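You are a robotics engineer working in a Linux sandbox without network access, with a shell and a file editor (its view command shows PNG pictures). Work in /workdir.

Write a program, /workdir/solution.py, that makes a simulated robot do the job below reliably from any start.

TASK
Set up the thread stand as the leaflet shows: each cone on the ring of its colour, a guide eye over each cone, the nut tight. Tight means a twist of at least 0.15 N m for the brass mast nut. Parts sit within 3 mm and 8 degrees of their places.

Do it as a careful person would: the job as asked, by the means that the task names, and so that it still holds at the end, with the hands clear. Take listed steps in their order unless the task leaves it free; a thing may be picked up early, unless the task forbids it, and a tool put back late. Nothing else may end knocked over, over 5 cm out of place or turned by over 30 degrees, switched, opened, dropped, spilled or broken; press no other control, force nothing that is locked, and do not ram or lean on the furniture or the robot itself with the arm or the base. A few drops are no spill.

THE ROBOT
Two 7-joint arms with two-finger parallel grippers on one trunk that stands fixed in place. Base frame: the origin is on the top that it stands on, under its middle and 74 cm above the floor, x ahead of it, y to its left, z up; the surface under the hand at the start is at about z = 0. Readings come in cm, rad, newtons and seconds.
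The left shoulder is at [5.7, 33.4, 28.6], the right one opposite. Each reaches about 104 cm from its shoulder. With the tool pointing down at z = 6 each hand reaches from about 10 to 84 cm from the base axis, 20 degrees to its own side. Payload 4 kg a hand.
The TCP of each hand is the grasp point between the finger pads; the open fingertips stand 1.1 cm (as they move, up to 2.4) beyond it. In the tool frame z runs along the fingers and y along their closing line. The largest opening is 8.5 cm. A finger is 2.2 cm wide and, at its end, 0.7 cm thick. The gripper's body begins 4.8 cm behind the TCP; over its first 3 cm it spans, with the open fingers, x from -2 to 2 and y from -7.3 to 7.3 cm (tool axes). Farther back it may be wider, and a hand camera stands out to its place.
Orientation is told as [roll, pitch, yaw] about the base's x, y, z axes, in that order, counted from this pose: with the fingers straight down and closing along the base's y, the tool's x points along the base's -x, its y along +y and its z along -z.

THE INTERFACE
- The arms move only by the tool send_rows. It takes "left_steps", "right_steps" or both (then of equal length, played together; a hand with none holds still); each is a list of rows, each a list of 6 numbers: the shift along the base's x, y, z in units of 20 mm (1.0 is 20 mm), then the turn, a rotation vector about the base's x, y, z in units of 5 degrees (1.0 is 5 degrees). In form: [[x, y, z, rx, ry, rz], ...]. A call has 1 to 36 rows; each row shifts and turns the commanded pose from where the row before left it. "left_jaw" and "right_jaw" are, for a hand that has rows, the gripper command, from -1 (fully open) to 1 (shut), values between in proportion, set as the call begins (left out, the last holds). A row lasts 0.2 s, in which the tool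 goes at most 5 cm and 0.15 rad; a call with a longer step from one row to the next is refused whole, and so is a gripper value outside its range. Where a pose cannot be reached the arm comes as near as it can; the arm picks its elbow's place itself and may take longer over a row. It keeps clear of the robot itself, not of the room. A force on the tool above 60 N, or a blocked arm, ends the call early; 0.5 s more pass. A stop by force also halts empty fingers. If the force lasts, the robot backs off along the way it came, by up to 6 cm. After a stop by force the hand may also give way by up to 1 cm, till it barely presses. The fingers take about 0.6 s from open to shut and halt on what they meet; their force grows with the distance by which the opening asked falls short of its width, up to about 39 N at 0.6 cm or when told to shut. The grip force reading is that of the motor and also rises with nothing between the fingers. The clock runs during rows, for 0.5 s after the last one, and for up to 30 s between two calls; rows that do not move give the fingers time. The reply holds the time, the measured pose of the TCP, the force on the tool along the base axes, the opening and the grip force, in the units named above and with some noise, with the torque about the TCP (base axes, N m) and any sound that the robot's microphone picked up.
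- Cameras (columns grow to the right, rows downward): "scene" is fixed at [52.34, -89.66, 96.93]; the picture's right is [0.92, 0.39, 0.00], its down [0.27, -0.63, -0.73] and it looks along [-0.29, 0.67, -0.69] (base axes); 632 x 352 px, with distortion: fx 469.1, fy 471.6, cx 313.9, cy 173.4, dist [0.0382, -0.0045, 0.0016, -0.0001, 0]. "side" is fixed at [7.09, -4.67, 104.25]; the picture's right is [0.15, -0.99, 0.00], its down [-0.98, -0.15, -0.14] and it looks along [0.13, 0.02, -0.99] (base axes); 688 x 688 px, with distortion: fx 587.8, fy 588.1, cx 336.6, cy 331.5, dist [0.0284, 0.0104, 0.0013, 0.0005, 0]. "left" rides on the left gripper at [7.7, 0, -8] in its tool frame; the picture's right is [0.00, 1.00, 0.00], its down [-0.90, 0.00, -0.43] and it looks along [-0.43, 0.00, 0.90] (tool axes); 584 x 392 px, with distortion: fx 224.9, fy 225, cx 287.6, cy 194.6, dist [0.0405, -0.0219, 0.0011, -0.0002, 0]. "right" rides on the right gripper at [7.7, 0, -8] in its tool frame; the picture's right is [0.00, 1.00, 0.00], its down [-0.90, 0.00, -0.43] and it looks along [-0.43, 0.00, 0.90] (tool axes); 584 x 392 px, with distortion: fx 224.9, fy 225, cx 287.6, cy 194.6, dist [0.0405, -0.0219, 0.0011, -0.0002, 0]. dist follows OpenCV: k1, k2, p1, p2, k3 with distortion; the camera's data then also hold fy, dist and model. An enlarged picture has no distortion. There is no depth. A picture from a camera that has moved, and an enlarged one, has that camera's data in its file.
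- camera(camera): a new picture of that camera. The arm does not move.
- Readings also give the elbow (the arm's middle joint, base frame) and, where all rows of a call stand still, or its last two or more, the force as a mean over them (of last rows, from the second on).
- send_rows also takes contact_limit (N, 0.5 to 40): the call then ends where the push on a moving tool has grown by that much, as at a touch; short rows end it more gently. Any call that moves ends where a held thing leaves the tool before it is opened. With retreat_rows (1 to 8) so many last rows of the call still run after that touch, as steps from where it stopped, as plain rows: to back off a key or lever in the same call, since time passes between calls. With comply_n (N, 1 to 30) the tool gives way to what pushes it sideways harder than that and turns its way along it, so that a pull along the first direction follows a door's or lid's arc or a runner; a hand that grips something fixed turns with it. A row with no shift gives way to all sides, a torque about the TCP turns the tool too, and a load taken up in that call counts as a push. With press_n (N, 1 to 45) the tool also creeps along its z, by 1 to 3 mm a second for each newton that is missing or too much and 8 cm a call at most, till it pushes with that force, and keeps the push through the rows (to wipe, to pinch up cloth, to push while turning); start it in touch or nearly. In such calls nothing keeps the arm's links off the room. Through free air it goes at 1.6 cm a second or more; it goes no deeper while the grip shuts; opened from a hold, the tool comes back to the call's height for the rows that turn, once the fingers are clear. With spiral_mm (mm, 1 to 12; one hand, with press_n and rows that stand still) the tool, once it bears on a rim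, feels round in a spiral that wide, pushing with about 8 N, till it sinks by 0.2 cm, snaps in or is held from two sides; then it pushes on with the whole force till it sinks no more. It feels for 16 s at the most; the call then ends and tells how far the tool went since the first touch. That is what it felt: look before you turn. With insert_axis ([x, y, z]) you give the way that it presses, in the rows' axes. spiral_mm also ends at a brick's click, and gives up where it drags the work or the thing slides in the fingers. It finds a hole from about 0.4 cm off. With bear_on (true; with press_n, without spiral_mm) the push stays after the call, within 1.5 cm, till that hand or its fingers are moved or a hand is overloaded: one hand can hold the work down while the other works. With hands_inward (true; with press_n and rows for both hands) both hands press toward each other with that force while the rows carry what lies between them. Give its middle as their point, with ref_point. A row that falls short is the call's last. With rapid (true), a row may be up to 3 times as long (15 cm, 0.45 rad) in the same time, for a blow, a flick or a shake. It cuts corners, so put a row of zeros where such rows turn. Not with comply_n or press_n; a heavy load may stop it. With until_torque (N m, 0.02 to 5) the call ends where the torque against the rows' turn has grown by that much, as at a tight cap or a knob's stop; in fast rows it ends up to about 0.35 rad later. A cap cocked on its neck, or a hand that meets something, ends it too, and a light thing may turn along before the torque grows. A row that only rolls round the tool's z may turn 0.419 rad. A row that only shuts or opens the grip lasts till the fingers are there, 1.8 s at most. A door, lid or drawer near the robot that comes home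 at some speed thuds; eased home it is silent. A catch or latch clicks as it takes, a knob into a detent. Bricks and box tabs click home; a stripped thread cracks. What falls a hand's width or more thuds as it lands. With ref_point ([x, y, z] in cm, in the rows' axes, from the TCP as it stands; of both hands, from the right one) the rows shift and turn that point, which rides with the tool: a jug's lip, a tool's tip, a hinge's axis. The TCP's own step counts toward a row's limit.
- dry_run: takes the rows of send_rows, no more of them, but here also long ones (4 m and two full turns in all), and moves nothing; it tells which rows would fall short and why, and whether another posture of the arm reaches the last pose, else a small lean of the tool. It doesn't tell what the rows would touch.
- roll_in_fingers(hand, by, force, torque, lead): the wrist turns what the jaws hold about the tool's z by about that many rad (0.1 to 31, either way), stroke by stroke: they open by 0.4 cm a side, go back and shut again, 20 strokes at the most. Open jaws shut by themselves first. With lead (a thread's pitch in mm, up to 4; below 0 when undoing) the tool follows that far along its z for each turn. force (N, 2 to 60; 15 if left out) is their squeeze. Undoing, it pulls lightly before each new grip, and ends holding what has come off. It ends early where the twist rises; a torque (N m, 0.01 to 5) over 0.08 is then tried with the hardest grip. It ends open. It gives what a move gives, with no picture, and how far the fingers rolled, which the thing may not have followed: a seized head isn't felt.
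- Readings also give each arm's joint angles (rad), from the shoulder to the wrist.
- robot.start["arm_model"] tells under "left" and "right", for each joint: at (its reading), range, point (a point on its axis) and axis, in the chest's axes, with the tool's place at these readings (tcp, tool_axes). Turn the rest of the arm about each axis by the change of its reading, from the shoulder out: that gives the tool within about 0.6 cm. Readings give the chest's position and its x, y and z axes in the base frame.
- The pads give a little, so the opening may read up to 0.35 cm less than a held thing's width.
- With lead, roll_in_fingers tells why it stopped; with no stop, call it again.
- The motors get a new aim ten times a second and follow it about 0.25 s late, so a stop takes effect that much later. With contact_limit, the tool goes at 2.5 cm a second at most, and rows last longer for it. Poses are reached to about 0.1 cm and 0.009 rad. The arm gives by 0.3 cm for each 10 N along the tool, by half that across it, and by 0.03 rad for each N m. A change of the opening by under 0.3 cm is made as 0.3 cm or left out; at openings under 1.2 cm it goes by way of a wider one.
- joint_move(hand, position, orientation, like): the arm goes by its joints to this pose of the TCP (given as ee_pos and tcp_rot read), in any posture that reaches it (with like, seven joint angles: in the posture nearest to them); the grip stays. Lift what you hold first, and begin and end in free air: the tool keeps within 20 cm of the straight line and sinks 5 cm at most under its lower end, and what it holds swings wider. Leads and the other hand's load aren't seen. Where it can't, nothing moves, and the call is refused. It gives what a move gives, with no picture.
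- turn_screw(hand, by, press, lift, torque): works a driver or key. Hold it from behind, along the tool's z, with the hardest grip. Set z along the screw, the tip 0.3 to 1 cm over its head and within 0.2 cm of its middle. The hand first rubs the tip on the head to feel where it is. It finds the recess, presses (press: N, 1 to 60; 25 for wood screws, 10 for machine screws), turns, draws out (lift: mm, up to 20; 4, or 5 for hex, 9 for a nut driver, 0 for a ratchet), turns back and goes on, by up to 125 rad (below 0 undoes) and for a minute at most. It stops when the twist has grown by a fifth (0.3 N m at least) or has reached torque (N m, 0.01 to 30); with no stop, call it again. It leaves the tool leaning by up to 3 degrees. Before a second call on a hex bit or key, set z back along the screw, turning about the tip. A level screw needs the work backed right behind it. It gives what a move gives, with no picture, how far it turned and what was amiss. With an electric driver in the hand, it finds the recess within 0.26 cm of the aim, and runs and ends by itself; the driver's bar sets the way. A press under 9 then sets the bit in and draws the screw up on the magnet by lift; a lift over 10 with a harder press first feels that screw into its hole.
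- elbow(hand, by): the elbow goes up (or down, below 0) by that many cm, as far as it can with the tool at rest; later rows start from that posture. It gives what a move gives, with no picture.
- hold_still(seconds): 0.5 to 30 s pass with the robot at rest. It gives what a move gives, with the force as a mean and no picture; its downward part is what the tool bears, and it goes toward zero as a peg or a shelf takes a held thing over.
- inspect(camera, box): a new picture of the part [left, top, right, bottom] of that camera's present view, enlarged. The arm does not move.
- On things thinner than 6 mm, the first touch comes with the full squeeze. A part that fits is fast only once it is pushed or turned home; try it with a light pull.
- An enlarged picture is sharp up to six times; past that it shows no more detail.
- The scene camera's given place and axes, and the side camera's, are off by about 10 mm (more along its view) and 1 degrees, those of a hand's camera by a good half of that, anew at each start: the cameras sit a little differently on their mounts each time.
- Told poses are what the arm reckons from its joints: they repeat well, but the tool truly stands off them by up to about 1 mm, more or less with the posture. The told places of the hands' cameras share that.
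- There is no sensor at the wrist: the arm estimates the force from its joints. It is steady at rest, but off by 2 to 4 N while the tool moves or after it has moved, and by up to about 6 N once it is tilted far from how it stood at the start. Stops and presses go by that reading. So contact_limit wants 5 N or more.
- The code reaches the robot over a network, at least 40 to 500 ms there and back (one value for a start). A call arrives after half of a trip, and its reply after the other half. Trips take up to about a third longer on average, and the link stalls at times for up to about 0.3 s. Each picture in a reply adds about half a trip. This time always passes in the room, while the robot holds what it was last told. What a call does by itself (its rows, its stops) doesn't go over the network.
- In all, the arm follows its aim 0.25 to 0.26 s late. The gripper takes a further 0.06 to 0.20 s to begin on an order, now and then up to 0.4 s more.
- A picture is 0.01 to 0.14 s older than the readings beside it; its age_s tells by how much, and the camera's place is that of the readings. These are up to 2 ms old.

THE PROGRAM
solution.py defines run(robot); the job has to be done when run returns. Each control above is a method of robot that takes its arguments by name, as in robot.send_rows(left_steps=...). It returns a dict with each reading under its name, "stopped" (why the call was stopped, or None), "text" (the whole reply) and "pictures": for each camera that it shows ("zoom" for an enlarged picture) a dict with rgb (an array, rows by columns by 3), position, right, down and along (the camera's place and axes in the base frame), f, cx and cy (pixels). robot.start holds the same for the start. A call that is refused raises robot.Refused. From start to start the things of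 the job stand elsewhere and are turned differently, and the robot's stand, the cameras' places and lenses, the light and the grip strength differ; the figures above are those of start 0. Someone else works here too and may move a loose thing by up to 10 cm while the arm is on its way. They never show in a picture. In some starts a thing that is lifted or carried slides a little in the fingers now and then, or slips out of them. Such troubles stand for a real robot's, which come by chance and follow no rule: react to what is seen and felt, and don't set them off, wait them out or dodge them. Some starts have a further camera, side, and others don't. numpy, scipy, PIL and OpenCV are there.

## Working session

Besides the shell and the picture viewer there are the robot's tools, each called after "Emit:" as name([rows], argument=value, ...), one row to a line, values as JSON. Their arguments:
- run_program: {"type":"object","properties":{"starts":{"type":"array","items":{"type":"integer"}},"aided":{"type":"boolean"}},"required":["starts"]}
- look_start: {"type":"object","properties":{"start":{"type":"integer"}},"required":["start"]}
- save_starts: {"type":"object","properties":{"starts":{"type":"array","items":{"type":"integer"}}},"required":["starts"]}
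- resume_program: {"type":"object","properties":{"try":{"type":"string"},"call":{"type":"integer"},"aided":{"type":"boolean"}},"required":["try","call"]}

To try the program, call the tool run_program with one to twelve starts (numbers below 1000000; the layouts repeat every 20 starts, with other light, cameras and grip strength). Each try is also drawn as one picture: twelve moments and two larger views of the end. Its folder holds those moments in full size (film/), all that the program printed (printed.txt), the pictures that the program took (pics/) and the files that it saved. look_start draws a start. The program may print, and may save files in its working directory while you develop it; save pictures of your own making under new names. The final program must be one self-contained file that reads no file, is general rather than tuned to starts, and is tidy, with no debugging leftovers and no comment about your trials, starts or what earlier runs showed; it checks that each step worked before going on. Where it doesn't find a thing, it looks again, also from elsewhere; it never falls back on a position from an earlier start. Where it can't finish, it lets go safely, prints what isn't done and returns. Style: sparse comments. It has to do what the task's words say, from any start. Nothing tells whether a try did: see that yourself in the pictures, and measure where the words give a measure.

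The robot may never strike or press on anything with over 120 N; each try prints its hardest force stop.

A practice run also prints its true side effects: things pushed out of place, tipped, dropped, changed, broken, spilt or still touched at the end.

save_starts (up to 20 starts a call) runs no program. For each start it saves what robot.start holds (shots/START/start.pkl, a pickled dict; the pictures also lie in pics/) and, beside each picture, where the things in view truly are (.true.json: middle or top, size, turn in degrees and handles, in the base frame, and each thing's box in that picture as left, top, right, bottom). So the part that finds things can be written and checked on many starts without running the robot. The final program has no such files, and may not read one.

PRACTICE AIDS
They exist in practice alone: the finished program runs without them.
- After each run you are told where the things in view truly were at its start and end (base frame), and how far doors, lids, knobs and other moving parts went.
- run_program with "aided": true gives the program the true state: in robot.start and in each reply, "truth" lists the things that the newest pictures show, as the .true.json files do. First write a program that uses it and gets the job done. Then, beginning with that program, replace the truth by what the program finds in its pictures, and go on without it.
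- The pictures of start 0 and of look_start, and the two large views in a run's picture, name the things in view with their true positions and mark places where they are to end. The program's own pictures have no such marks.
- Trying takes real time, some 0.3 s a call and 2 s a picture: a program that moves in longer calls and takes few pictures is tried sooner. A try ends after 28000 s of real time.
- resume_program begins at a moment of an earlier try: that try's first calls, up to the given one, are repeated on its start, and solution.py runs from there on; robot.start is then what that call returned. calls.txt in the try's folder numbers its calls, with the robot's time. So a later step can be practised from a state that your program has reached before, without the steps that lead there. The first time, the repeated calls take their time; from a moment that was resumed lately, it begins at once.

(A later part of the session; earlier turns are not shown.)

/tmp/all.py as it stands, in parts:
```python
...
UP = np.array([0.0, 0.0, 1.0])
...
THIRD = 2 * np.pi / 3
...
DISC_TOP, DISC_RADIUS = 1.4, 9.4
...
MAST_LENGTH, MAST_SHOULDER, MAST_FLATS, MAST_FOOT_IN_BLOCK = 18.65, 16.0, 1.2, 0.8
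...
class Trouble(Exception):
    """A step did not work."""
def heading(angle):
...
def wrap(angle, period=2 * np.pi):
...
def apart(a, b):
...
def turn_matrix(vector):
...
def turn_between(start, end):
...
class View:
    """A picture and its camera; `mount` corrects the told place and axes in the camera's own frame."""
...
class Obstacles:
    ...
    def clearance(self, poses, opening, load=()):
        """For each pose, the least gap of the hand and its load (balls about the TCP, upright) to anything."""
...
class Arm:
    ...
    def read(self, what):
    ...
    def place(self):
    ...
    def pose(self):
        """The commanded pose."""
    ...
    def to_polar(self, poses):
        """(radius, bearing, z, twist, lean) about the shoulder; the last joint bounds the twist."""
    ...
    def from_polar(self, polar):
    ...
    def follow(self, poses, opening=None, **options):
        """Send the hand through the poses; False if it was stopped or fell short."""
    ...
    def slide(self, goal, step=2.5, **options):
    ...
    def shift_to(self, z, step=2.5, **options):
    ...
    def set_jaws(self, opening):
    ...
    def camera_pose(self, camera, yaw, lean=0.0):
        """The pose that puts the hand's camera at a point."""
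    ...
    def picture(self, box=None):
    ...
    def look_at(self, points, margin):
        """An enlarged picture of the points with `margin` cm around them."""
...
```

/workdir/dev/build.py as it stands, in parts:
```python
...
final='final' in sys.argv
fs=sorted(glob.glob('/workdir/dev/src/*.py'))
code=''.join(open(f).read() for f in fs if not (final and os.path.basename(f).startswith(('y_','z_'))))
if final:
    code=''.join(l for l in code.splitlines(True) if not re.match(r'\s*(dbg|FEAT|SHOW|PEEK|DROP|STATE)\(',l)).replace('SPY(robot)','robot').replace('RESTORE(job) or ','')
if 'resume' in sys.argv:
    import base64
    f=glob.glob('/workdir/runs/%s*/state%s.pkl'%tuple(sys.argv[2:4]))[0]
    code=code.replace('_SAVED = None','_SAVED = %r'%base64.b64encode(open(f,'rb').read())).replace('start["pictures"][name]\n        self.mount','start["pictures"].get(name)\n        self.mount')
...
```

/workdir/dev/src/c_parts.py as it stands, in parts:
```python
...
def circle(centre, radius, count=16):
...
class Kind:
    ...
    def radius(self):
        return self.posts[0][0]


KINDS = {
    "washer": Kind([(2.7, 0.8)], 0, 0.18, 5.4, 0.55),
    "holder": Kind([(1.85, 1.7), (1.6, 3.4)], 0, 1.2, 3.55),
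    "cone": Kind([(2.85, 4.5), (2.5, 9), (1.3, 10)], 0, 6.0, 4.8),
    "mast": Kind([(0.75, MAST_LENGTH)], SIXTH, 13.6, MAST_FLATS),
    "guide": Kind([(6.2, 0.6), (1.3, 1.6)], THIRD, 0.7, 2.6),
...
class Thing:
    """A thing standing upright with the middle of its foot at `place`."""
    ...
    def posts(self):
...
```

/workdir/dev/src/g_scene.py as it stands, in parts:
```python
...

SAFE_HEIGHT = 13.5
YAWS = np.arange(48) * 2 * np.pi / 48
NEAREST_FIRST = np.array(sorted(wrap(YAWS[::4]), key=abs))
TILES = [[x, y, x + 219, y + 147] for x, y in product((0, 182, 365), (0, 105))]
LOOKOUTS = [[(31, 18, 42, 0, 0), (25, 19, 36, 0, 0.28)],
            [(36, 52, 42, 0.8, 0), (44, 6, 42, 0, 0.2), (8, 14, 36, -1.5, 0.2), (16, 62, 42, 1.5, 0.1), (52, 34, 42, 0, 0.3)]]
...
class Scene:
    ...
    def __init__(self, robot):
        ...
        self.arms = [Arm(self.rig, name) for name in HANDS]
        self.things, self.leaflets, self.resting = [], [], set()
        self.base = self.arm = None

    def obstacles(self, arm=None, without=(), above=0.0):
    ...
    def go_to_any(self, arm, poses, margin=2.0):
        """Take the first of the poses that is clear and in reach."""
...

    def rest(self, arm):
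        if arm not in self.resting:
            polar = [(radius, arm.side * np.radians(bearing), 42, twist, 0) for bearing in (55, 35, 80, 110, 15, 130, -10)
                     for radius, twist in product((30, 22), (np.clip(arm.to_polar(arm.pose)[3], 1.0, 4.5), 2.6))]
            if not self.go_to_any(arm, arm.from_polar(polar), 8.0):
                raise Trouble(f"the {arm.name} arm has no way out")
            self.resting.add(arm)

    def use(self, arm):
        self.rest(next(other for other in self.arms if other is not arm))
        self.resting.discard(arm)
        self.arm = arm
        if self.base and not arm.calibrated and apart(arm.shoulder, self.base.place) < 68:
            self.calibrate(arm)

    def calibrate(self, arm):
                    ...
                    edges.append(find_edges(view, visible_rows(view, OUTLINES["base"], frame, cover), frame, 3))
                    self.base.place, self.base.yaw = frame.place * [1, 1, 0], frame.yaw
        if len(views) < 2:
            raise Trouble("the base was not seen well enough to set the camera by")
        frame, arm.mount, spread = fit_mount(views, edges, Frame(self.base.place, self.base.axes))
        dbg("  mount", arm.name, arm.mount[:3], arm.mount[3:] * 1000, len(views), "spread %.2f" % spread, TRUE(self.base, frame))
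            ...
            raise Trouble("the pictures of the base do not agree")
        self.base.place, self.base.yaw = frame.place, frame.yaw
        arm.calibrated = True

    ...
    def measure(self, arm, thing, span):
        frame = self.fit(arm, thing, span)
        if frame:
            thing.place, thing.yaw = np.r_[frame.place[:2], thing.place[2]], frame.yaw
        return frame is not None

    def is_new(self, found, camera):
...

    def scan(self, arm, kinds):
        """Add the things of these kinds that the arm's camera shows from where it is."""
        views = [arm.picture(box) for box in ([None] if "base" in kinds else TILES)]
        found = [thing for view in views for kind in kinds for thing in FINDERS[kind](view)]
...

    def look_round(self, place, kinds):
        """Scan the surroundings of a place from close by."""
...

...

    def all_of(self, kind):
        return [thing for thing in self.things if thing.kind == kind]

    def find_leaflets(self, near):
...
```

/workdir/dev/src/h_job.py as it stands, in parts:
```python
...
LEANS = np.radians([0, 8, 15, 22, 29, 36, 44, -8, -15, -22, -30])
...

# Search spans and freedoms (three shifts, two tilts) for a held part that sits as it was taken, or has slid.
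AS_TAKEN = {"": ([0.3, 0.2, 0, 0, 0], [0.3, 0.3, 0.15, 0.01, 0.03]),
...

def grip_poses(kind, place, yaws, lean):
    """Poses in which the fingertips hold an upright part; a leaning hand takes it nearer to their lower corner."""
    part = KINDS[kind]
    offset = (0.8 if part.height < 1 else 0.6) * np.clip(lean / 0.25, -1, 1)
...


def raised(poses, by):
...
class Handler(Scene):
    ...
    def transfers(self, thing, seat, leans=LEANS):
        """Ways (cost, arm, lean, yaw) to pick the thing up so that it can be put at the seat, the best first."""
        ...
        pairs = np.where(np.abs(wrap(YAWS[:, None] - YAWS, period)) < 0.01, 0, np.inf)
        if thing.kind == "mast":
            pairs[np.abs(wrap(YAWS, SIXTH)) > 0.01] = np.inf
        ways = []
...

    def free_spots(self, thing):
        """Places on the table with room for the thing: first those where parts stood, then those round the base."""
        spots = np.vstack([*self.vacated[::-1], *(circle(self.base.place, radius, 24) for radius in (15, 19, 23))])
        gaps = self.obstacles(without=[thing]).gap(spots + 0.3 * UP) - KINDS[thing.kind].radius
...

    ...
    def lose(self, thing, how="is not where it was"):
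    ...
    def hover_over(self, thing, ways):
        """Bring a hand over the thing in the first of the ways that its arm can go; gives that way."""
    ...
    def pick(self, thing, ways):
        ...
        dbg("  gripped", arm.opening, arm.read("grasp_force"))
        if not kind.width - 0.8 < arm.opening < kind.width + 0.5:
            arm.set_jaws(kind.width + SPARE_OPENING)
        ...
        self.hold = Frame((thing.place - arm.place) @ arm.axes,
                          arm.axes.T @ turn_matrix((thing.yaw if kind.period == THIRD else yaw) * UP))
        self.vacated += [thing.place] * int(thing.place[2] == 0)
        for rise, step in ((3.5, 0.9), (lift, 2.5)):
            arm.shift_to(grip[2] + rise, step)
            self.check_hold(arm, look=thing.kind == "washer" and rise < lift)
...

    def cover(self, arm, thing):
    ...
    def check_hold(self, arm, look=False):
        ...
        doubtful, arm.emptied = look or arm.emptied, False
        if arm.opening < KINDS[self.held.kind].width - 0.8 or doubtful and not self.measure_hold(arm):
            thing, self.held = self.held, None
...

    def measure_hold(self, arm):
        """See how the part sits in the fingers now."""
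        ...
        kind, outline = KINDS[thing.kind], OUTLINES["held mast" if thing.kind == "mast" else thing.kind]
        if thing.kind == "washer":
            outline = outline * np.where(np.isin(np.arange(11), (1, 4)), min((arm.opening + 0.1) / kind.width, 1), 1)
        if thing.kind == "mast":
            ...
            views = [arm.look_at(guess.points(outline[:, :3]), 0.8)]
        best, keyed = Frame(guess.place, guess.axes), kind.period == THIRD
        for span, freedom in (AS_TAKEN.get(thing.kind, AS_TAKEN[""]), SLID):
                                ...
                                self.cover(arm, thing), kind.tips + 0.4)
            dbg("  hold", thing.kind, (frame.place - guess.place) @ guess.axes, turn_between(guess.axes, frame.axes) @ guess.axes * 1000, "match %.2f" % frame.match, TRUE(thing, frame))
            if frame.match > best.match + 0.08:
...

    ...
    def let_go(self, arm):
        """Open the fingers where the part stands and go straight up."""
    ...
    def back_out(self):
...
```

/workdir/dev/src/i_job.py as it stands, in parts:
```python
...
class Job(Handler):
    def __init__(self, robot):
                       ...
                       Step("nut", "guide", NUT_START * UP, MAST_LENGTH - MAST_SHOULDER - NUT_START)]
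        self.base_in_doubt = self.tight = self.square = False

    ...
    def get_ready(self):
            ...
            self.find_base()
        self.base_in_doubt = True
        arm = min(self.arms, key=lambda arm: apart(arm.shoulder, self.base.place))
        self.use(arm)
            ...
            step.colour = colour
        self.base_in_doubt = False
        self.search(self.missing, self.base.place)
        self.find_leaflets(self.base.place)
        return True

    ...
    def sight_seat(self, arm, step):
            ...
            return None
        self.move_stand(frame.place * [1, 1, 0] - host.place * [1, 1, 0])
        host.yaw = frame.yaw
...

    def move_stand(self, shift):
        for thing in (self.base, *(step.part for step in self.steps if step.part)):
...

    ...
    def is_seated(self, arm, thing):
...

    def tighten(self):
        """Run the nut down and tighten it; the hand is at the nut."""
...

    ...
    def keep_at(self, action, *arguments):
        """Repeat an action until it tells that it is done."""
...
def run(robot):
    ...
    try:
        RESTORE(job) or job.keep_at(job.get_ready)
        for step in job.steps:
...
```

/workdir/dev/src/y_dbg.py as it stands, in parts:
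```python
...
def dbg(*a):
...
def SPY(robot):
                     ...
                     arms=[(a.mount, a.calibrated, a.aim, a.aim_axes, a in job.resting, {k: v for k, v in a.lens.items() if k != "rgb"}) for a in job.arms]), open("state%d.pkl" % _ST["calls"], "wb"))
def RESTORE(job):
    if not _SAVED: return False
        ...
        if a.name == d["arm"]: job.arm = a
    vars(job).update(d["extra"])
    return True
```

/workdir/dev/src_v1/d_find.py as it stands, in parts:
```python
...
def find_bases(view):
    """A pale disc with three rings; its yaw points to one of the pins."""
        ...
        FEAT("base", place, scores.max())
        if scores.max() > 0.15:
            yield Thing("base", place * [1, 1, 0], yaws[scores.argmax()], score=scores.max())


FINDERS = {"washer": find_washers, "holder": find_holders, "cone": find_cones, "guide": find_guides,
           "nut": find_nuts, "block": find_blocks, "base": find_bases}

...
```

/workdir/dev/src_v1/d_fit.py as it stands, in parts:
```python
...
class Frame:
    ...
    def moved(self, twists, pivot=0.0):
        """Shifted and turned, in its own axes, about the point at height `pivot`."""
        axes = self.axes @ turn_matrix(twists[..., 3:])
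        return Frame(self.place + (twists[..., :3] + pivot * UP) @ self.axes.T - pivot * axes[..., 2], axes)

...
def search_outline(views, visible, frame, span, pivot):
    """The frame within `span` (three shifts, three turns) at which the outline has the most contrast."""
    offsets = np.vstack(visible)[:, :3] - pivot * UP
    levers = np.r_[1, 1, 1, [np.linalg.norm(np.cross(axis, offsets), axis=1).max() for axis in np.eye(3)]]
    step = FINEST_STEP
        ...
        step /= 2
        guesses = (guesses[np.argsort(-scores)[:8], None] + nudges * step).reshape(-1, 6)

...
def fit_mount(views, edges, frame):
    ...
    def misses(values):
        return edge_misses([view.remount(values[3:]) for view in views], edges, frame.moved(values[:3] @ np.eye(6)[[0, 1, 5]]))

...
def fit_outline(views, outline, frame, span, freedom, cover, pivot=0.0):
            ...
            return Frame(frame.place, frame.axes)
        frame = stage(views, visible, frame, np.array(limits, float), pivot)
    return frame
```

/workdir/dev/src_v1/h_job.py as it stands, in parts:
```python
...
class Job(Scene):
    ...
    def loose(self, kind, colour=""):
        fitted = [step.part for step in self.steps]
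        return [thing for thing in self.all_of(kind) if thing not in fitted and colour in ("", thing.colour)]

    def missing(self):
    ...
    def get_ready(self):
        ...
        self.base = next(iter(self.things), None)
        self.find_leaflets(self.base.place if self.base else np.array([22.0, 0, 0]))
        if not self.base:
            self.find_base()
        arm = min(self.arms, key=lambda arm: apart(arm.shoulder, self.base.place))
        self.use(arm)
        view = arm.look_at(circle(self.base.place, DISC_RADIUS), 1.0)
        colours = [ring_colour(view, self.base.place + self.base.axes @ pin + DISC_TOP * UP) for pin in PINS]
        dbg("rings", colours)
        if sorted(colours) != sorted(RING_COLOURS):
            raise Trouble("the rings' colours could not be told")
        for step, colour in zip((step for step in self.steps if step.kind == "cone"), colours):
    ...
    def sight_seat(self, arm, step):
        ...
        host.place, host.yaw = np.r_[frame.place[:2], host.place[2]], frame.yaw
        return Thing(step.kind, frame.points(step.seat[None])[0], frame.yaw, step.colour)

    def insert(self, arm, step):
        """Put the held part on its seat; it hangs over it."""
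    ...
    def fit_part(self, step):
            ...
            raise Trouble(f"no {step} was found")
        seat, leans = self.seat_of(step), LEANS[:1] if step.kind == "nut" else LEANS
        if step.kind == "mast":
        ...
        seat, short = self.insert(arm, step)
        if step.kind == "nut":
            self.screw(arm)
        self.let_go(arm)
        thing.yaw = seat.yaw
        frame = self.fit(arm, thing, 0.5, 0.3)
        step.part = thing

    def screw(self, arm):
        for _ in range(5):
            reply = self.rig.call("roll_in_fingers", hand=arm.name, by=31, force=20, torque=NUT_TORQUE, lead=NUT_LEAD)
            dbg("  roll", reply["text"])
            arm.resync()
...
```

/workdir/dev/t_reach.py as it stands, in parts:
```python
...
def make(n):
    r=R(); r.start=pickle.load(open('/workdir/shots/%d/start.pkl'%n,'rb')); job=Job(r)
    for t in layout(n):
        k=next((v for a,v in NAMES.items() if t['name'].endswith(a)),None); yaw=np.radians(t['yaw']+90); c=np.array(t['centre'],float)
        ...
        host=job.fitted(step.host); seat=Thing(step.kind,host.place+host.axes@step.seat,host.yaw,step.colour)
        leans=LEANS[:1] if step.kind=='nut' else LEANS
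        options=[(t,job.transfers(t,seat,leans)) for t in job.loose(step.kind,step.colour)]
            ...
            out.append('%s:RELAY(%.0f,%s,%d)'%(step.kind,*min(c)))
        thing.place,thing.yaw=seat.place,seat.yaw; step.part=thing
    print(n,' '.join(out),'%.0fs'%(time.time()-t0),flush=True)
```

View /tmp/a.png

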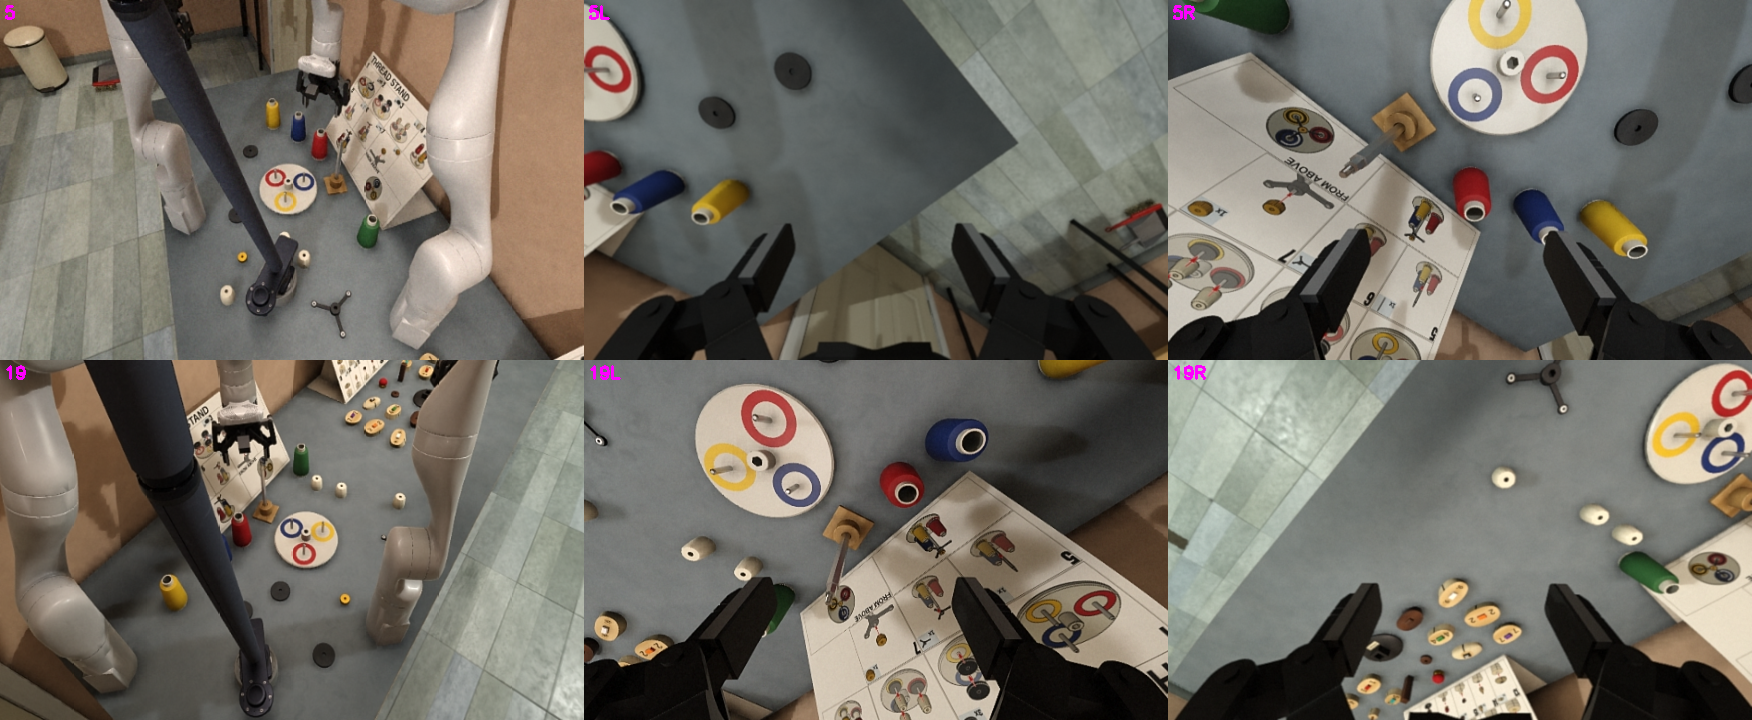

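```bash
cd /workdir; python3 - <<'E'
def sub(f,a,b,n=1):
    p='/workdir/dev/src/'+f; s=open(p).read(); assert a in s,(f,a); open(p,'w').write(s.replace(a,b,n))
def between(f,a,b,new):
    p='/workdir/dev/src/'+f; s=open(p).read(); i=s.index(a); j=s.index(b,i); open(p,'w').write(s[:i]+new+s[j:])
# squash as a seventh freedom
sub('d_fit.py','''        """Shifted and turned, in its own axes, about the point at height `pivot`."""
        axes = self.axes @ turn_matrix(twists[..., 3:])
''','''        """Shifted, turned about the point at height `pivot`, and stretched along y, all in its own axes."""
        axes = self.axes @ turn_matrix(twists[..., 3:6]) * (1 + twists[..., None, 6:] * [0, 1, 0])
''')
sub('d_fit.py','(three shifts, three turns)','(three shifts, three turns, a stretch)')
sub('d_fit.py','for axis in np.eye(3)]]','for axis in np.eye(3)], np.abs(offsets[:, 1]).max()]')
sub('d_fit.py','.reshape(-1, 6)','.reshape(-1, 7)')
sub('d_fit.py','np.eye(6)','np.eye(7)',2)
sub('d_fit.py','np.array(limits, float), pivot)','np.r_[limits, 0.0][:7], pivot)')
between('h_job.py','# Search spans','\n\ndef grip_poses','''# Search spans and freedoms for a held part that sits as it was taken, or that has slid.
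AS_TAKEN = {"": ([0.3, 0.2, 0, 0, 0, 0], [0.3, 0.3, 0.15, 0.01, 0.03, 0]),
            "washer": ([0.3, 0.2, 0, 0, 0, 0, 0.08], [0.3, 0.3, 0.008, 0.004, 0.004, 0, 0.1]),
            "guide": ([0.3, 0.2, 0, 0, 0, 0.2], [0.3, 0.3, 0.15, 0.01, 0.03, 0.05]),
            "mast": ([0.1, 0.1, 0, 0, 0.012, 0], [0.04, 0.1, 0.02, 0.01, 0.02, 0])}
SLID = ([0.5, 0, 0.6, 0, 0.25, 0], [0, 0, 0.15, 0, 0.03, 0])
''')
between('h_job.py','        if thing.kind == "washer":\n            outline','        if thing.kind == "mast":\n            views','')
between('h_job.py','        best, keyed =','            dbg("  hold"','''        best, (span, freedom) = Frame(guess.place, guess.axes), AS_TAKEN.get(thing.kind, AS_TAKEN[""])
        for more_span, more_freedom in ((0, 0), np.pad(SLID, ((0, 0), (0, len(span) - 6)))):
            frame = fit_outline(views, outline, guess, np.add(span, more_span), np.add(freedom, more_freedom),
                                self.cover(arm, thing), kind.tips + 0.4)
''')
sub('h_job.py','''turn_between(guess.axes, frame.axes) @ guess.axes * 1000, "match''','''turn_between(guess.axes / np.linalg.norm(guess.axes, axis=0), frame.axes / np.linalg.norm(frame.axes, axis=0)) @ guess.axes * 1000, "sq %.2f" % (np.linalg.norm(frame.axes[:, 1]) * kind.width), "match''')
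sub('h_job.py','''                          arm.axes.T @ turn_matrix((thing.yaw if kind.period == THIRD else yaw) * UP))
''','''                          arm.axes.T @ turn_matrix((thing.yaw if kind.period == THIRD else yaw) * UP))
        if thing.kind == "washer":
            self.hold.axes[:, 1] *= 1 - kind.squeeze / kind.width
''')
sub('i_job.py','LEANS[:1] if step.kind == "nut" else LEANS','LEANS if step.host == "base" else LEANS[:1]')
# rest
between('g_scene.py','    def rest(self, arm):','    def use(','''    def rest(self, arm):
        """Park the arm high up, away from the work and from the wall."""
        if arm in self.resting:
            return
        twist = np.clip(arm.to_polar(arm.pose)[3], 1.0, 4.5)
        polar = np.array(list(product((30, 22), arm.side * np.radians([-25, -10, 10, 35, 55, 80, 110]), (42, 54), (twist, 1.5, 3, 4.5), [0])))
        poses = arm.from_polar(polar)
        away = np.linalg.norm(poses[:, :3] - (self.base.place if self.base else AHEAD), axis=1)
        costs = np.abs(polar[:, 3] - twist) + 2 * np.abs(polar[:, 1] - arm.side) + 0.2 * polar[:, 2] - 0.05 * polar[:, 0]
        costs -= 0.5 * np.minimum(away, 55) + 2 * np.minimum(self.obstacles(arm).clearance(poses, 8.5), 8)
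        if not self.go_to_any(arm, poses[np.argsort(costs)], 3.0):
            raise Trouble(f"the {arm.name} arm has no way out")
        self.resting.add(arm)

''')
sub('g_scene.py','SAFE_HEIGHT = 13.5\n','SAFE_HEIGHT = 13.5\nAHEAD = np.array([24.0, 0, 0])\n')
sub('i_job.py','np.array([22.0, 0, 0])','AHEAD')
# searching
between('g_scene.py','    def look_round(','    def all_of(','''    def look_round(self, place):
        """Bring a camera over the surroundings of a place; gives its arm, or None."""
        for arm in sorted(self.arms, key=lambda arm: apart(arm.shoulder, place) + 25 * (arm in self.resting)):
            self.use(arm)
            poses = [arm.camera_pose(place * [1, 1, 0] + height * UP - back * heading(yaw), yaw, lean)
                     for height, back, lean in ((36, 7, 0), (44, 8, 0), (36, 16, -0.2), (36, -3, 0.3)) for yaw in arm.pose[3] + NEAREST_FIRST]
            if self.go_to_any(arm, poses, 3.0):
                return arm

    def lookouts(self, near):
        """Bring the cameras to one lookout after another; yields the arm that is there."""
        for lookouts, arm in product(LOOKOUTS, sorted(self.arms, key=lambda arm: apart(arm.shoulder, near))):
            for x, y, z, yaw, lean in lookouts:
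                self.use(arm)
                poses = [(x - back, arm.side * y, z, arm.side * (yaw + turn), lean) for back in (0, 6) for turn in (0, 0.6, 1.2)]
                dbg("lookout", arm.name, x, y)
                if self.go_to_any(arm, poses, 4.0):
                    yield arm

    def move_base(self, place, yaw):
        """Note a new pose of the base, for it and for what is fitted on it."""
        old_place, turn = self.base.place, wrap(yaw - self.base.yaw, THIRD)
        for thing in (self.base, *self.riders):
            thing.place = place * [1, 1, 0] + turn_matrix(turn * UP) @ (thing.place - old_place)
            thing.yaw += turn

    def spot_base(self, arm):
        """Whether the arm's camera shows the base, where it was or anywhere else."""
        known = Thing("base", self.base.place, self.base.yaw)
        for guess in (*sorted(find_bases(arm.picture()), key=lambda base: -base.score), known):
            self.move_base(guess.place, guess.yaw)
            if self.measure(arm, self.base, 1.5):
                return True
        return False

    def find_base(self):
        doubted, self.base_in_doubt = self.base.place, True
        arm = self.look_round(doubted)
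        if not (arm and self.spot_base(arm) or any(self.spot_base(arm) for arm in self.lookouts(doubted))):
            raise Trouble("the base was not found")
        self.base_in_doubt = False

''')
sub('g_scene.py','''        if frame:
            thing.place, thing.yaw = np.r_[frame.place[:2], thing.place[2]], frame.yaw
        return frame is not None
''','''        if frame and thing is self.base:
            self.move_base(frame.place, frame.yaw)
        elif frame:
            thing.place, thing.yaw = np.r_[frame.place[:2], thing.place[2]], frame.yaw
        return frame is not None
''')
sub('g_scene.py','''        self.things, self.leaflets, self.resting = [], [], set()
        self.base = self.arm = None
''','''        self.base, self.base_in_doubt = Thing("base", AHEAD), True
        self.things, self.riders, self.leaflets = [self.base], [], []
        self.arm, self.resting = None, set()
''')
sub('g_scene.py','(self.base.place if self.base else AHEAD)','self.base.place')
sub('g_scene.py','if self.base and not arm.calibrated and apart(arm.shoulder, self.base.place) < 68:','if not (arm.calibrated or self.base_in_doubt) and apart(arm.shoulder, self.base.place) < 68:')
sub('g_scene.py','self.base.place, self.base.yaw = frame.place * [1, 1, 0], frame.yaw','self.move_base(frame.place, frame.yaw)')
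sub('g_scene.py','self.base.place, self.base.yaw = frame.place, frame.yaw','self.move_base(frame.place, frame.yaw)')
sub('g_scene.py','''        if len(views) < 2:
''','''        if len(views) < 2:
            self.base_in_doubt = True
''')
sub('g_scene.py','''for box in ([None] if "base" in kinds else TILES)]''','for box in TILES]')
sub('d_find.py','''"nut": find_nuts, "block": find_blocks, "base": find_bases}''','''"nut": find_nuts, "block": find_blocks}''')
sub('d_find.py','if scores.max() > 0.15:\n            yield Thing("base"','if scores.max() > 0.07:\n            yield Thing("base"')
sub('i_job.py','self.base_in_doubt = self.tight = self.square = False','self.tight = self.square = False')
sub('i_job.py','''        fitted = [step.part for step in self.steps]
        return [thing for thing in self.all_of(kind) if thing not in fitted and''','''        return [thing for thing in self.all_of(kind) if thing not in self.riders and''')
between('i_job.py','    def scan(self','        view = arm.look_at(circle(self.base.place, DISC_RADIUS), 1.0)','''    def scan_for_missing(self, arm):
        """Scan from where the arm is; tells whether all parts are known now."""
        self.scan(arm, sorted({*self.missing(), "cone"}))
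        if not self.all_of("mast"):
            self.things += [Thing("mast", block.place + MAST_FOOT_IN_BLOCK * UP) for block in self.all_of("block")[:1]]
        return not self.missing()

    def search(self):
        return any(self.scan_for_missing(arm) for arm in self.lookouts(self.base.place))

    def first_glance(self):
        bases = [base for picture in self.rig.robot.start["pictures"].values() for base in find_bases(View(picture))]
        if bases:
            best = max(bases, key=lambda base: base.score)
            self.move_base(best.place, best.yaw)
            self.base_in_doubt = False
        self.find_leaflets(self.base.place)

    def get_ready(self):
        if self.base_in_doubt:
            self.find_base()
        arm = min(self.arms, key=lambda arm: apart(arm.shoulder, self.base.place))
        self.use(arm)
''')
sub('i_job.py','''            raise Trouble("the rings' colours''','''            self.base_in_doubt = True
            raise Trouble("the rings' colours''')
sub('i_job.py','''        self.base_in_doubt = False
        self.search(self.missing, self.base.place)
''','''        self.search()
''')
sub('i_job.py','''            self.find_base()
            self.base_in_doubt = False
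        while self.last_seen:
            self.look_round(self.last_seen.pop(), self.missing())
        if not self.loose(step.kind, step.colour):
            self.search(self.missing, self.base.place)
''','''            self.find_base()
        while self.last_seen:
            arm = self.look_round(self.last_seen.pop())
            if arm:
                self.scan_for_missing(arm)
        if not self.loose(step.kind, step.colour):
            self.search()
''')
between('i_job.py','        self.move_stand(','        return Thing(step.kind, frame.points','''        self.move_base(self.base.place + frame.place - host.place, frame.yaw if host is self.base else self.base.yaw)
        host.yaw = frame.yaw
''')
between('i_job.py','    def move_stand(','    def insert(','')
between('i_job.py','        if step.kind == "nut":\n            self.held, step.part','    def tighten','''        if step.kind == "nut":
            self.held = None
        else:
            self.let_go(arm)
            if not self.is_seated(arm, thing):
                self.lose(thing, "does not sit in its place")
        step.part = thing
        self.riders.append(thing)
        return True

''')
sub('i_job.py','RESTORE(job) or job.keep_at(job.get_ready)','RESTORE(job) or job.first_glance()\n        RESTORED() or job.keep_at(job.get_ready)')
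sub('y_dbg.py','def RESTORE(job):','def RESTORED(): return bool(_SAVED)\ndef RESTORE(job):')
sub('y_dbg.py','''    vars(job).update(d["extra"])
''','''    vars(job).update(d["extra"]); job.riders = [s.part for s in job.steps if s.part]
''')
s=open('/workdir/dev/build.py').read().replace(".replace('RESTORE(job) or ','')",".replace('RESTORE(job) or ','').replace('RESTORED() or ','')").replace("glob.glob('/workdir/runs/%s*/state%s.pkl'","glob.glob('/workdir/runs/%s/state%s.pkl'"); open('/workdir/dev/build.py','w').write(s)
s=open('/workdir/dev/t_reach.py').read().replace("job=Job(r)\n","job=Job(r); job.things=[]\n").replace("leans=LEANS[:1] if step.kind=='nut' else LEANS","leans=LEANS if step.host=='base' else LEANS[:1]").replace("step.part=thing","step.part=thing; job.riders.append(thing)"); open('/workdir/dev/t_reach.py','w').write(s)
E
cat > dev/src/z_exp.py <<'E'

def run(robot):
    job = Job(SPY(robot))
    job.first_glance(); job.keep_at(job.get_ready)
    step = job.steps[0]; seat = Thing("washer", job.base.place + job.base.axes @ step.seat, job.base.yaw)
    thing, ways = min([(t, job.transfers(t, seat)) for t in job.loose("washer")], key=lambda o: o[1][0][0] if o[1] else 99)
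    arm, lean, yaw = job.hover_over(thing, ways)
    job.measure(arm, thing, 1.5)
    grip = grip_poses("washer", thing.place, [yaw], lean)[0]
    arm.slide(raised(grip, 3.5), contact_limit=7)
    for rep in range(5):
        for ask, tips in ((4.85, 0.18), (4.5, 0.2), (4.2, 0.25), (4.7, 0.1)):
            if not job.measure(arm, thing, 1.5):
                job.things.remove(thing); job.scan_for_missing(job.look_round(thing.place))
                thing, ways = min([(t, job.transfers(t, seat)) for t in job.loose("washer")], key=lambda o: o[1][0][0] if o[1] else 99)
                arm, lean, yaw = job.hover_over(thing, ways); job.measure(arm, thing, 1.5)
            KINDS["washer"].tips = tips
            grip = grip_poses("washer", thing.place, [yaw], lean)[0]
            arm.slide(raised(grip, 2)); arm.slide(grip, contact_limit=7)
            arm.set_jaws(ask); f1 = arm.emptied; o1 = arm.opening, float(arm.read("grasp_force"))
            arm.follow([arm.pose] * 3); o2 = arm.opening, float(arm.read("grasp_force")); arm.emptied = False
            job.held, job.lean = thing, lean
            job.hold = Frame((thing.place - arm.place) @ arm.axes, arm.axes.T @ turn_matrix(yaw * UP)); job.hold.axes[:, 1] *= ask / 5.4
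            arm.shift_to(grip[2] + 3.5, 0.9); o3 = arm.opening, float(arm.read("grasp_force"))
            ok = job.measure_hold(arm)
            dbg("EXP", ask, tips, f1, o1, o2, o3, arm.emptied, ok, "sq %.2f" % (np.linalg.norm(job.hold.axes[:, 1]) * 5.4))
            if ok: arm.slide(grip, 0.9)
            job.held = None; arm.set_jaws(7.0); arm.shift_to(grip[2] + 3.5)
    job.back_out()
    for step, (ask, tips) in zip(job.steps, ((4.5, 0.2), (4.2, 0.25), (4.7, 0.15))):
        KINDS["washer"].tips, KINDS["washer"].squeeze = tips, 5.4 - ask
        dbg("EXP insert", ask)
        job.keep_at(job.fit_part, step)
E
sed -i 's/if not kind.width - 0.8 < arm.opening < kind.width + 0.5:/if not kind.narrowest < arm.opening < kind.width + 0.5:/; s/if arm.opening < KINDS\[self.held.kind\].width - 0.8 or/if arm.opening < KINDS[self.held.kind].narrowest or/' dev/src/h_job.py
python3 - <<'E'
p='/workdir/dev/src/c_parts.py'; s=open(p).read()
s=s.replace('''        return self.posts[0][0]
''','''        return self.posts[0][0]

    @property
    def narrowest(self):
        """A smaller opening means empty fingers; that of soft felt tells nothing."""
        return self.width - 0.8 if self.height > 1 else 0.0
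''');open(p,'w').write(s)
E
python3 dev/build.py; python3 dev/t_reach.py 4 5 14 19 8
```

```text
1693 lines
4 wR0/1 wR0/1 wR0/3 hL0/3 hR-8/3 hL22/5 cL0/1 cR0/1 cL0/1 mR0/1 guide:RELAY(3,r,-22) nR0/2 5s
5 wL0/1 wL-8/3 wR0/4 hR-8/4 hR-15/6 hL-22/8 cL0/1 cR0/0 cL0/1 mR0/0 gL0/3 nR0/2 5s
14 wL0/1 wL0/1 wR0/3 hR0/1 hL0/1 hL0/2 cL0/1 cR0/1 cR0/1 mL0/1 guide:RELAY(5,r,-30) nR0/4 5s
19 wL0/1 wR0/1 wL0/1 hR0/1 hR0/1 hR0/2 cL0/1 cL0/0 cR0/1 mL0/0 guide:RELAY(2,r,-8) nut:RELAY(5,r,-30) 5s
8 wR0/1 wR0/2 wR-22/8 hL0/1 hL0/1 hL8/3 cR0/1 cL0/3 cL0/1 mL0/1 gR0/2 nR0/1 5s
```

Emit:
run_program(starts=[0,7,5], aided=true)

```text
start 0: the program ran to its end; ended at 887 s after 672 calls; force stops 0; side effects: none; picture: runs/015_start0/film.png
truly, at the start (base frame, cm): thread stand base middle [26.5, 0.2, 2.7], turned -90.0 degrees; felt washer middle [10.2, 9.8, 0.4], turned 77.0 degrees; cone holder middle [23.0, -13.9, 1.7], turned 24.0 degrees; felt washer middle [24.8, 34.6, 0.4], turned 28.0 degrees; cone holder middle [11.6, -7.1, 1.7], turned -178.0 degrees; felt washer middle [0.6, 21.9, 0.4], turned 103.0 degrees; cone holder middle [22.3, -36.5, 1.7], turned 140.0 degrees; blue thread cone middle [38.4, 25.8, 5.0], turned -104.0 degrees; red thread cone middle [41.5, -12.5, 5.0], turned 90.0 degrees; yellow thread cone middle [38.8, 17.2, 5.0], turned 83.0 degrees; stand mast middle [41.3, -3.5, 10.1], turned -91.0 degrees; thread guide middle [33.5, -22.5, 0.8], turned -91.0 degrees; brass mast nut middle [26.9, 15.7, 0.7], turned 12.0 degrees; leaflet middle [58.3, -11.4, 13.3], turned -91.0 degrees; green thread cone middle [43.0, -22.0, 5.0], turned 90.0 degrees; mast block middle [41.3, -3.5, 1.8], turned -91.0 degrees
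truly, at the end (base frame, cm): thread stand base middle [26.5, 0.2, 2.7], turned -90.0 degrees; felt washer middle [23.7, 4.9, 1.8], turned 156.0 degrees; cone holder middle [23.0, -13.9, 1.7], turned 24.0 degrees; felt washer middle [31.9, 0.3, 1.8], turned -29.0 degrees; cone holder middle [11.6, -7.1, 1.7], turned -178.0 degrees; felt washer middle [23.8, -4.4, 1.8], turned -20.0 degrees; cone holder middle [22.3, -36.5, 1.7], turned 140.0 degrees; blue thread cone middle [38.4, 25.8, 5.0], turned -104.0 degrees; red thread cone middle [41.5, -12.5, 5.0], turned 90.0 degrees; yellow thread cone middle [38.8, 17.2, 5.0], turned 83.0 degrees; stand mast middle [41.3, -3.5, 10.1], turned -91.0 degrees; thread guide middle [33.5, -22.5, 0.8], turned -91.0 degrees; brass mast nut middle [26.9, 15.7, 0.7], turned 12.0 degrees; mast block middle [41.3, -3.5, 1.8], turned -91.0 degrees; green thread cone middle [43.0, -22.0, 5.0], turned 90.0 degrees; leaflet middle [58.3, -11.4, 13.3], turned -91.0 degrees
truly, parts that move: light switch rocker turns from -7 (shut) to 7 (open) degrees: 7 at the start, 7 to 7 on the way, 7 at the end
Trying again: the washer is not where it was.
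Trying again: the washer does not sit right in the fingers.
Trying again: the washer is not where it was.
Trying again: the washer does not sit right in the fingers.
Trying again: the washer slipped out of the fingers.

start 7: the program ran to its end; ended at 735 s after 585 calls; force stops 0; side effects: none; picture: runs/015_start7/film.png
truly, at the start (base frame, cm): thread stand base middle [27.4, -10.3, 2.7], turned -89.0 degrees; felt washer middle [45.2, 11.7, 0.4], turned 10.0 degrees; cone holder middle [8.9, -42.8, 1.7], turned 31.0 degrees; felt washer middle [25.8, 13.7, 0.4], turned -11.0 degrees; cone holder middle [7.8, -17.7, 1.7], turned -112.0 degrees; felt washer middle [37.0, 10.6, 0.4], turned -106.0 degrees; cone holder middle [20.3, -35.4, 1.7], turned 133.0 degrees; blue thread cone middle [36.8, 18.8, 5.0], turned 101.0 degrees; red thread cone middle [45.6, -45.6, 5.0], turned 154.0 degrees; yellow thread cone middle [47.6, -1.3, 5.0], turned -45.0 degrees; stand mast middle [45.9, -12.2, 10.1], turned -65.0 degrees; thread guide middle [33.6, -35.4, 0.8], turned -22.0 degrees; brass mast nut middle [32.4, 3.3, 0.7], turned 36.0 degrees; green thread cone middle [48.0, -32.0, 5.0], turned 90.0 degrees; leaflet middle [63.3, -11.0, 13.3], turned -91.0 degrees; mast block middle [45.9, -12.2, 1.8], turned -65.0 degrees
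truly, at the end (base frame, cm): thread stand base middle [27.4, -10.3, 2.7], turned -89.0 degrees; felt washer middle [24.6, -5.8, 1.8], turned 85.0 degrees; cone holder middle [8.9, -42.8, 1.7], turned 31.0 degrees; felt washer middle [32.7, -10.2, 1.8], turned -51.0 degrees; cone holder middle [7.8, -17.7, 1.7], turned -112.0 degrees; felt washer middle [24.8, -15.1, 1.8], turned -141.0 degrees; cone holder middle [20.3, -35.4, 1.7], turned 133.0 degrees; blue thread cone middle [36.8, 18.8, 5.0], turned 101.0 degrees; red thread cone middle [45.6, -45.6, 5.0], turned 154.0 degrees; yellow thread cone middle [47.6, -1.3, 5.0], turned -45.0 degrees; stand mast middle [45.9, -12.2, 10.1], turned -65.0 degrees; thread guide middle [33.6, -35.4, 0.8], turned -22.0 degrees; brass mast nut middle [32.4, 3.3, 0.7], turned 36.0 degrees; mast block middle [45.9, -12.2, 1.8], turned -65.0 degrees; green thread cone middle [48.0, -32.0, 5.0], turned 90.0 degrees; leaflet middle [63.3, -11.0, 13.3], turned -91.0 degrees
Trying again: the washer is not where it was.

start 5: the program ran to its end; ended at 574 s after 636 calls; force stops 0; side effects: none; picture: runs/015_start5/film.png
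truly, at the start (base frame, cm): thread stand base middle [27.8, 10.2, 2.7], turned -134.0 degrees; felt washer middle [12.9, 20.5, 0.4], turned -39.0 degrees; cone holder middle [11.0, 3.4, 1.7], turned 134.0 degrees; felt washer middle [36.0, 29.1, 0.4], turned -107.0 degrees; cone holder middle [-8.0, 10.5, 1.7], turned -168.0 degrees; felt washer middle [29.5, 42.3, 0.4], turned 52.0 degrees; cone holder middle [8.6, -3.7, 1.7], turned -92.0 degrees; blue thread cone middle [49.5, 16.4, 5.0], turned -15.0 degrees; red thread cone middle [45.4, 6.4, 5.0], turned 121.0 degrees; yellow thread cone middle [51.6, 27.9, 5.0], turned 118.0 degrees; stand mast middle [35.7, -3.2, 10.1], turned -145.0 degrees; thread guide middle [2.1, -16.2, 0.8], turned -110.0 degrees; brass mast nut middle [2.0, 12.1, 0.7], turned 46.0 degrees; mast block middle [35.7, -3.2, 1.8], turned -145.0 degrees; leaflet middle [48.3, -13.0, 13.3], turned -135.0 degrees; green thread cone middle [21.9, -17.7, 5.0], turned 45.0 degrees
truly, at the end (base frame, cm): thread stand base middle [27.8, 10.2, 2.7], turned -134.0 degrees; felt washer middle [22.6, 8.7, 1.8], turned -7.0 degrees; cone holder middle [11.0, 3.4, 1.7], turned 134.0 degrees; felt washer middle [31.7, 6.4, 1.8], turned -149.0 degrees; cone holder middle [-8.0, 10.5, 1.7], turned -168.0 degrees; felt washer middle [29.1, 15.4, 1.8], turned -7.0 degrees; cone holder middle [8.6, -3.7, 1.7], turned -92.0 degrees; blue thread cone middle [49.5, 16.4, 5.0], turned -15.0 degrees; red thread cone middle [45.4, 6.4, 5.0], turned 121.0 degrees; yellow thread cone middle [51.6, 27.9, 5.0], turned 118.0 degrees; stand mast middle [35.7, -3.2, 10.1], turned -145.0 degrees; thread guide middle [2.1, -16.2, 0.8], turned -110.0 degrees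; brass mast nut middle [2.0, 12.1, 0.7], turned 46.0 degrees; mast block middle [35.7, -3.2, 1.8], turned -145.0 degrees; green thread cone middle [21.9, -17.7, 5.0], turned 45.0 degrees; leaflet middle [48.3, -13.0, 13.3], turned -135.0 degrees
Trying again: the washer is not where it was.
```

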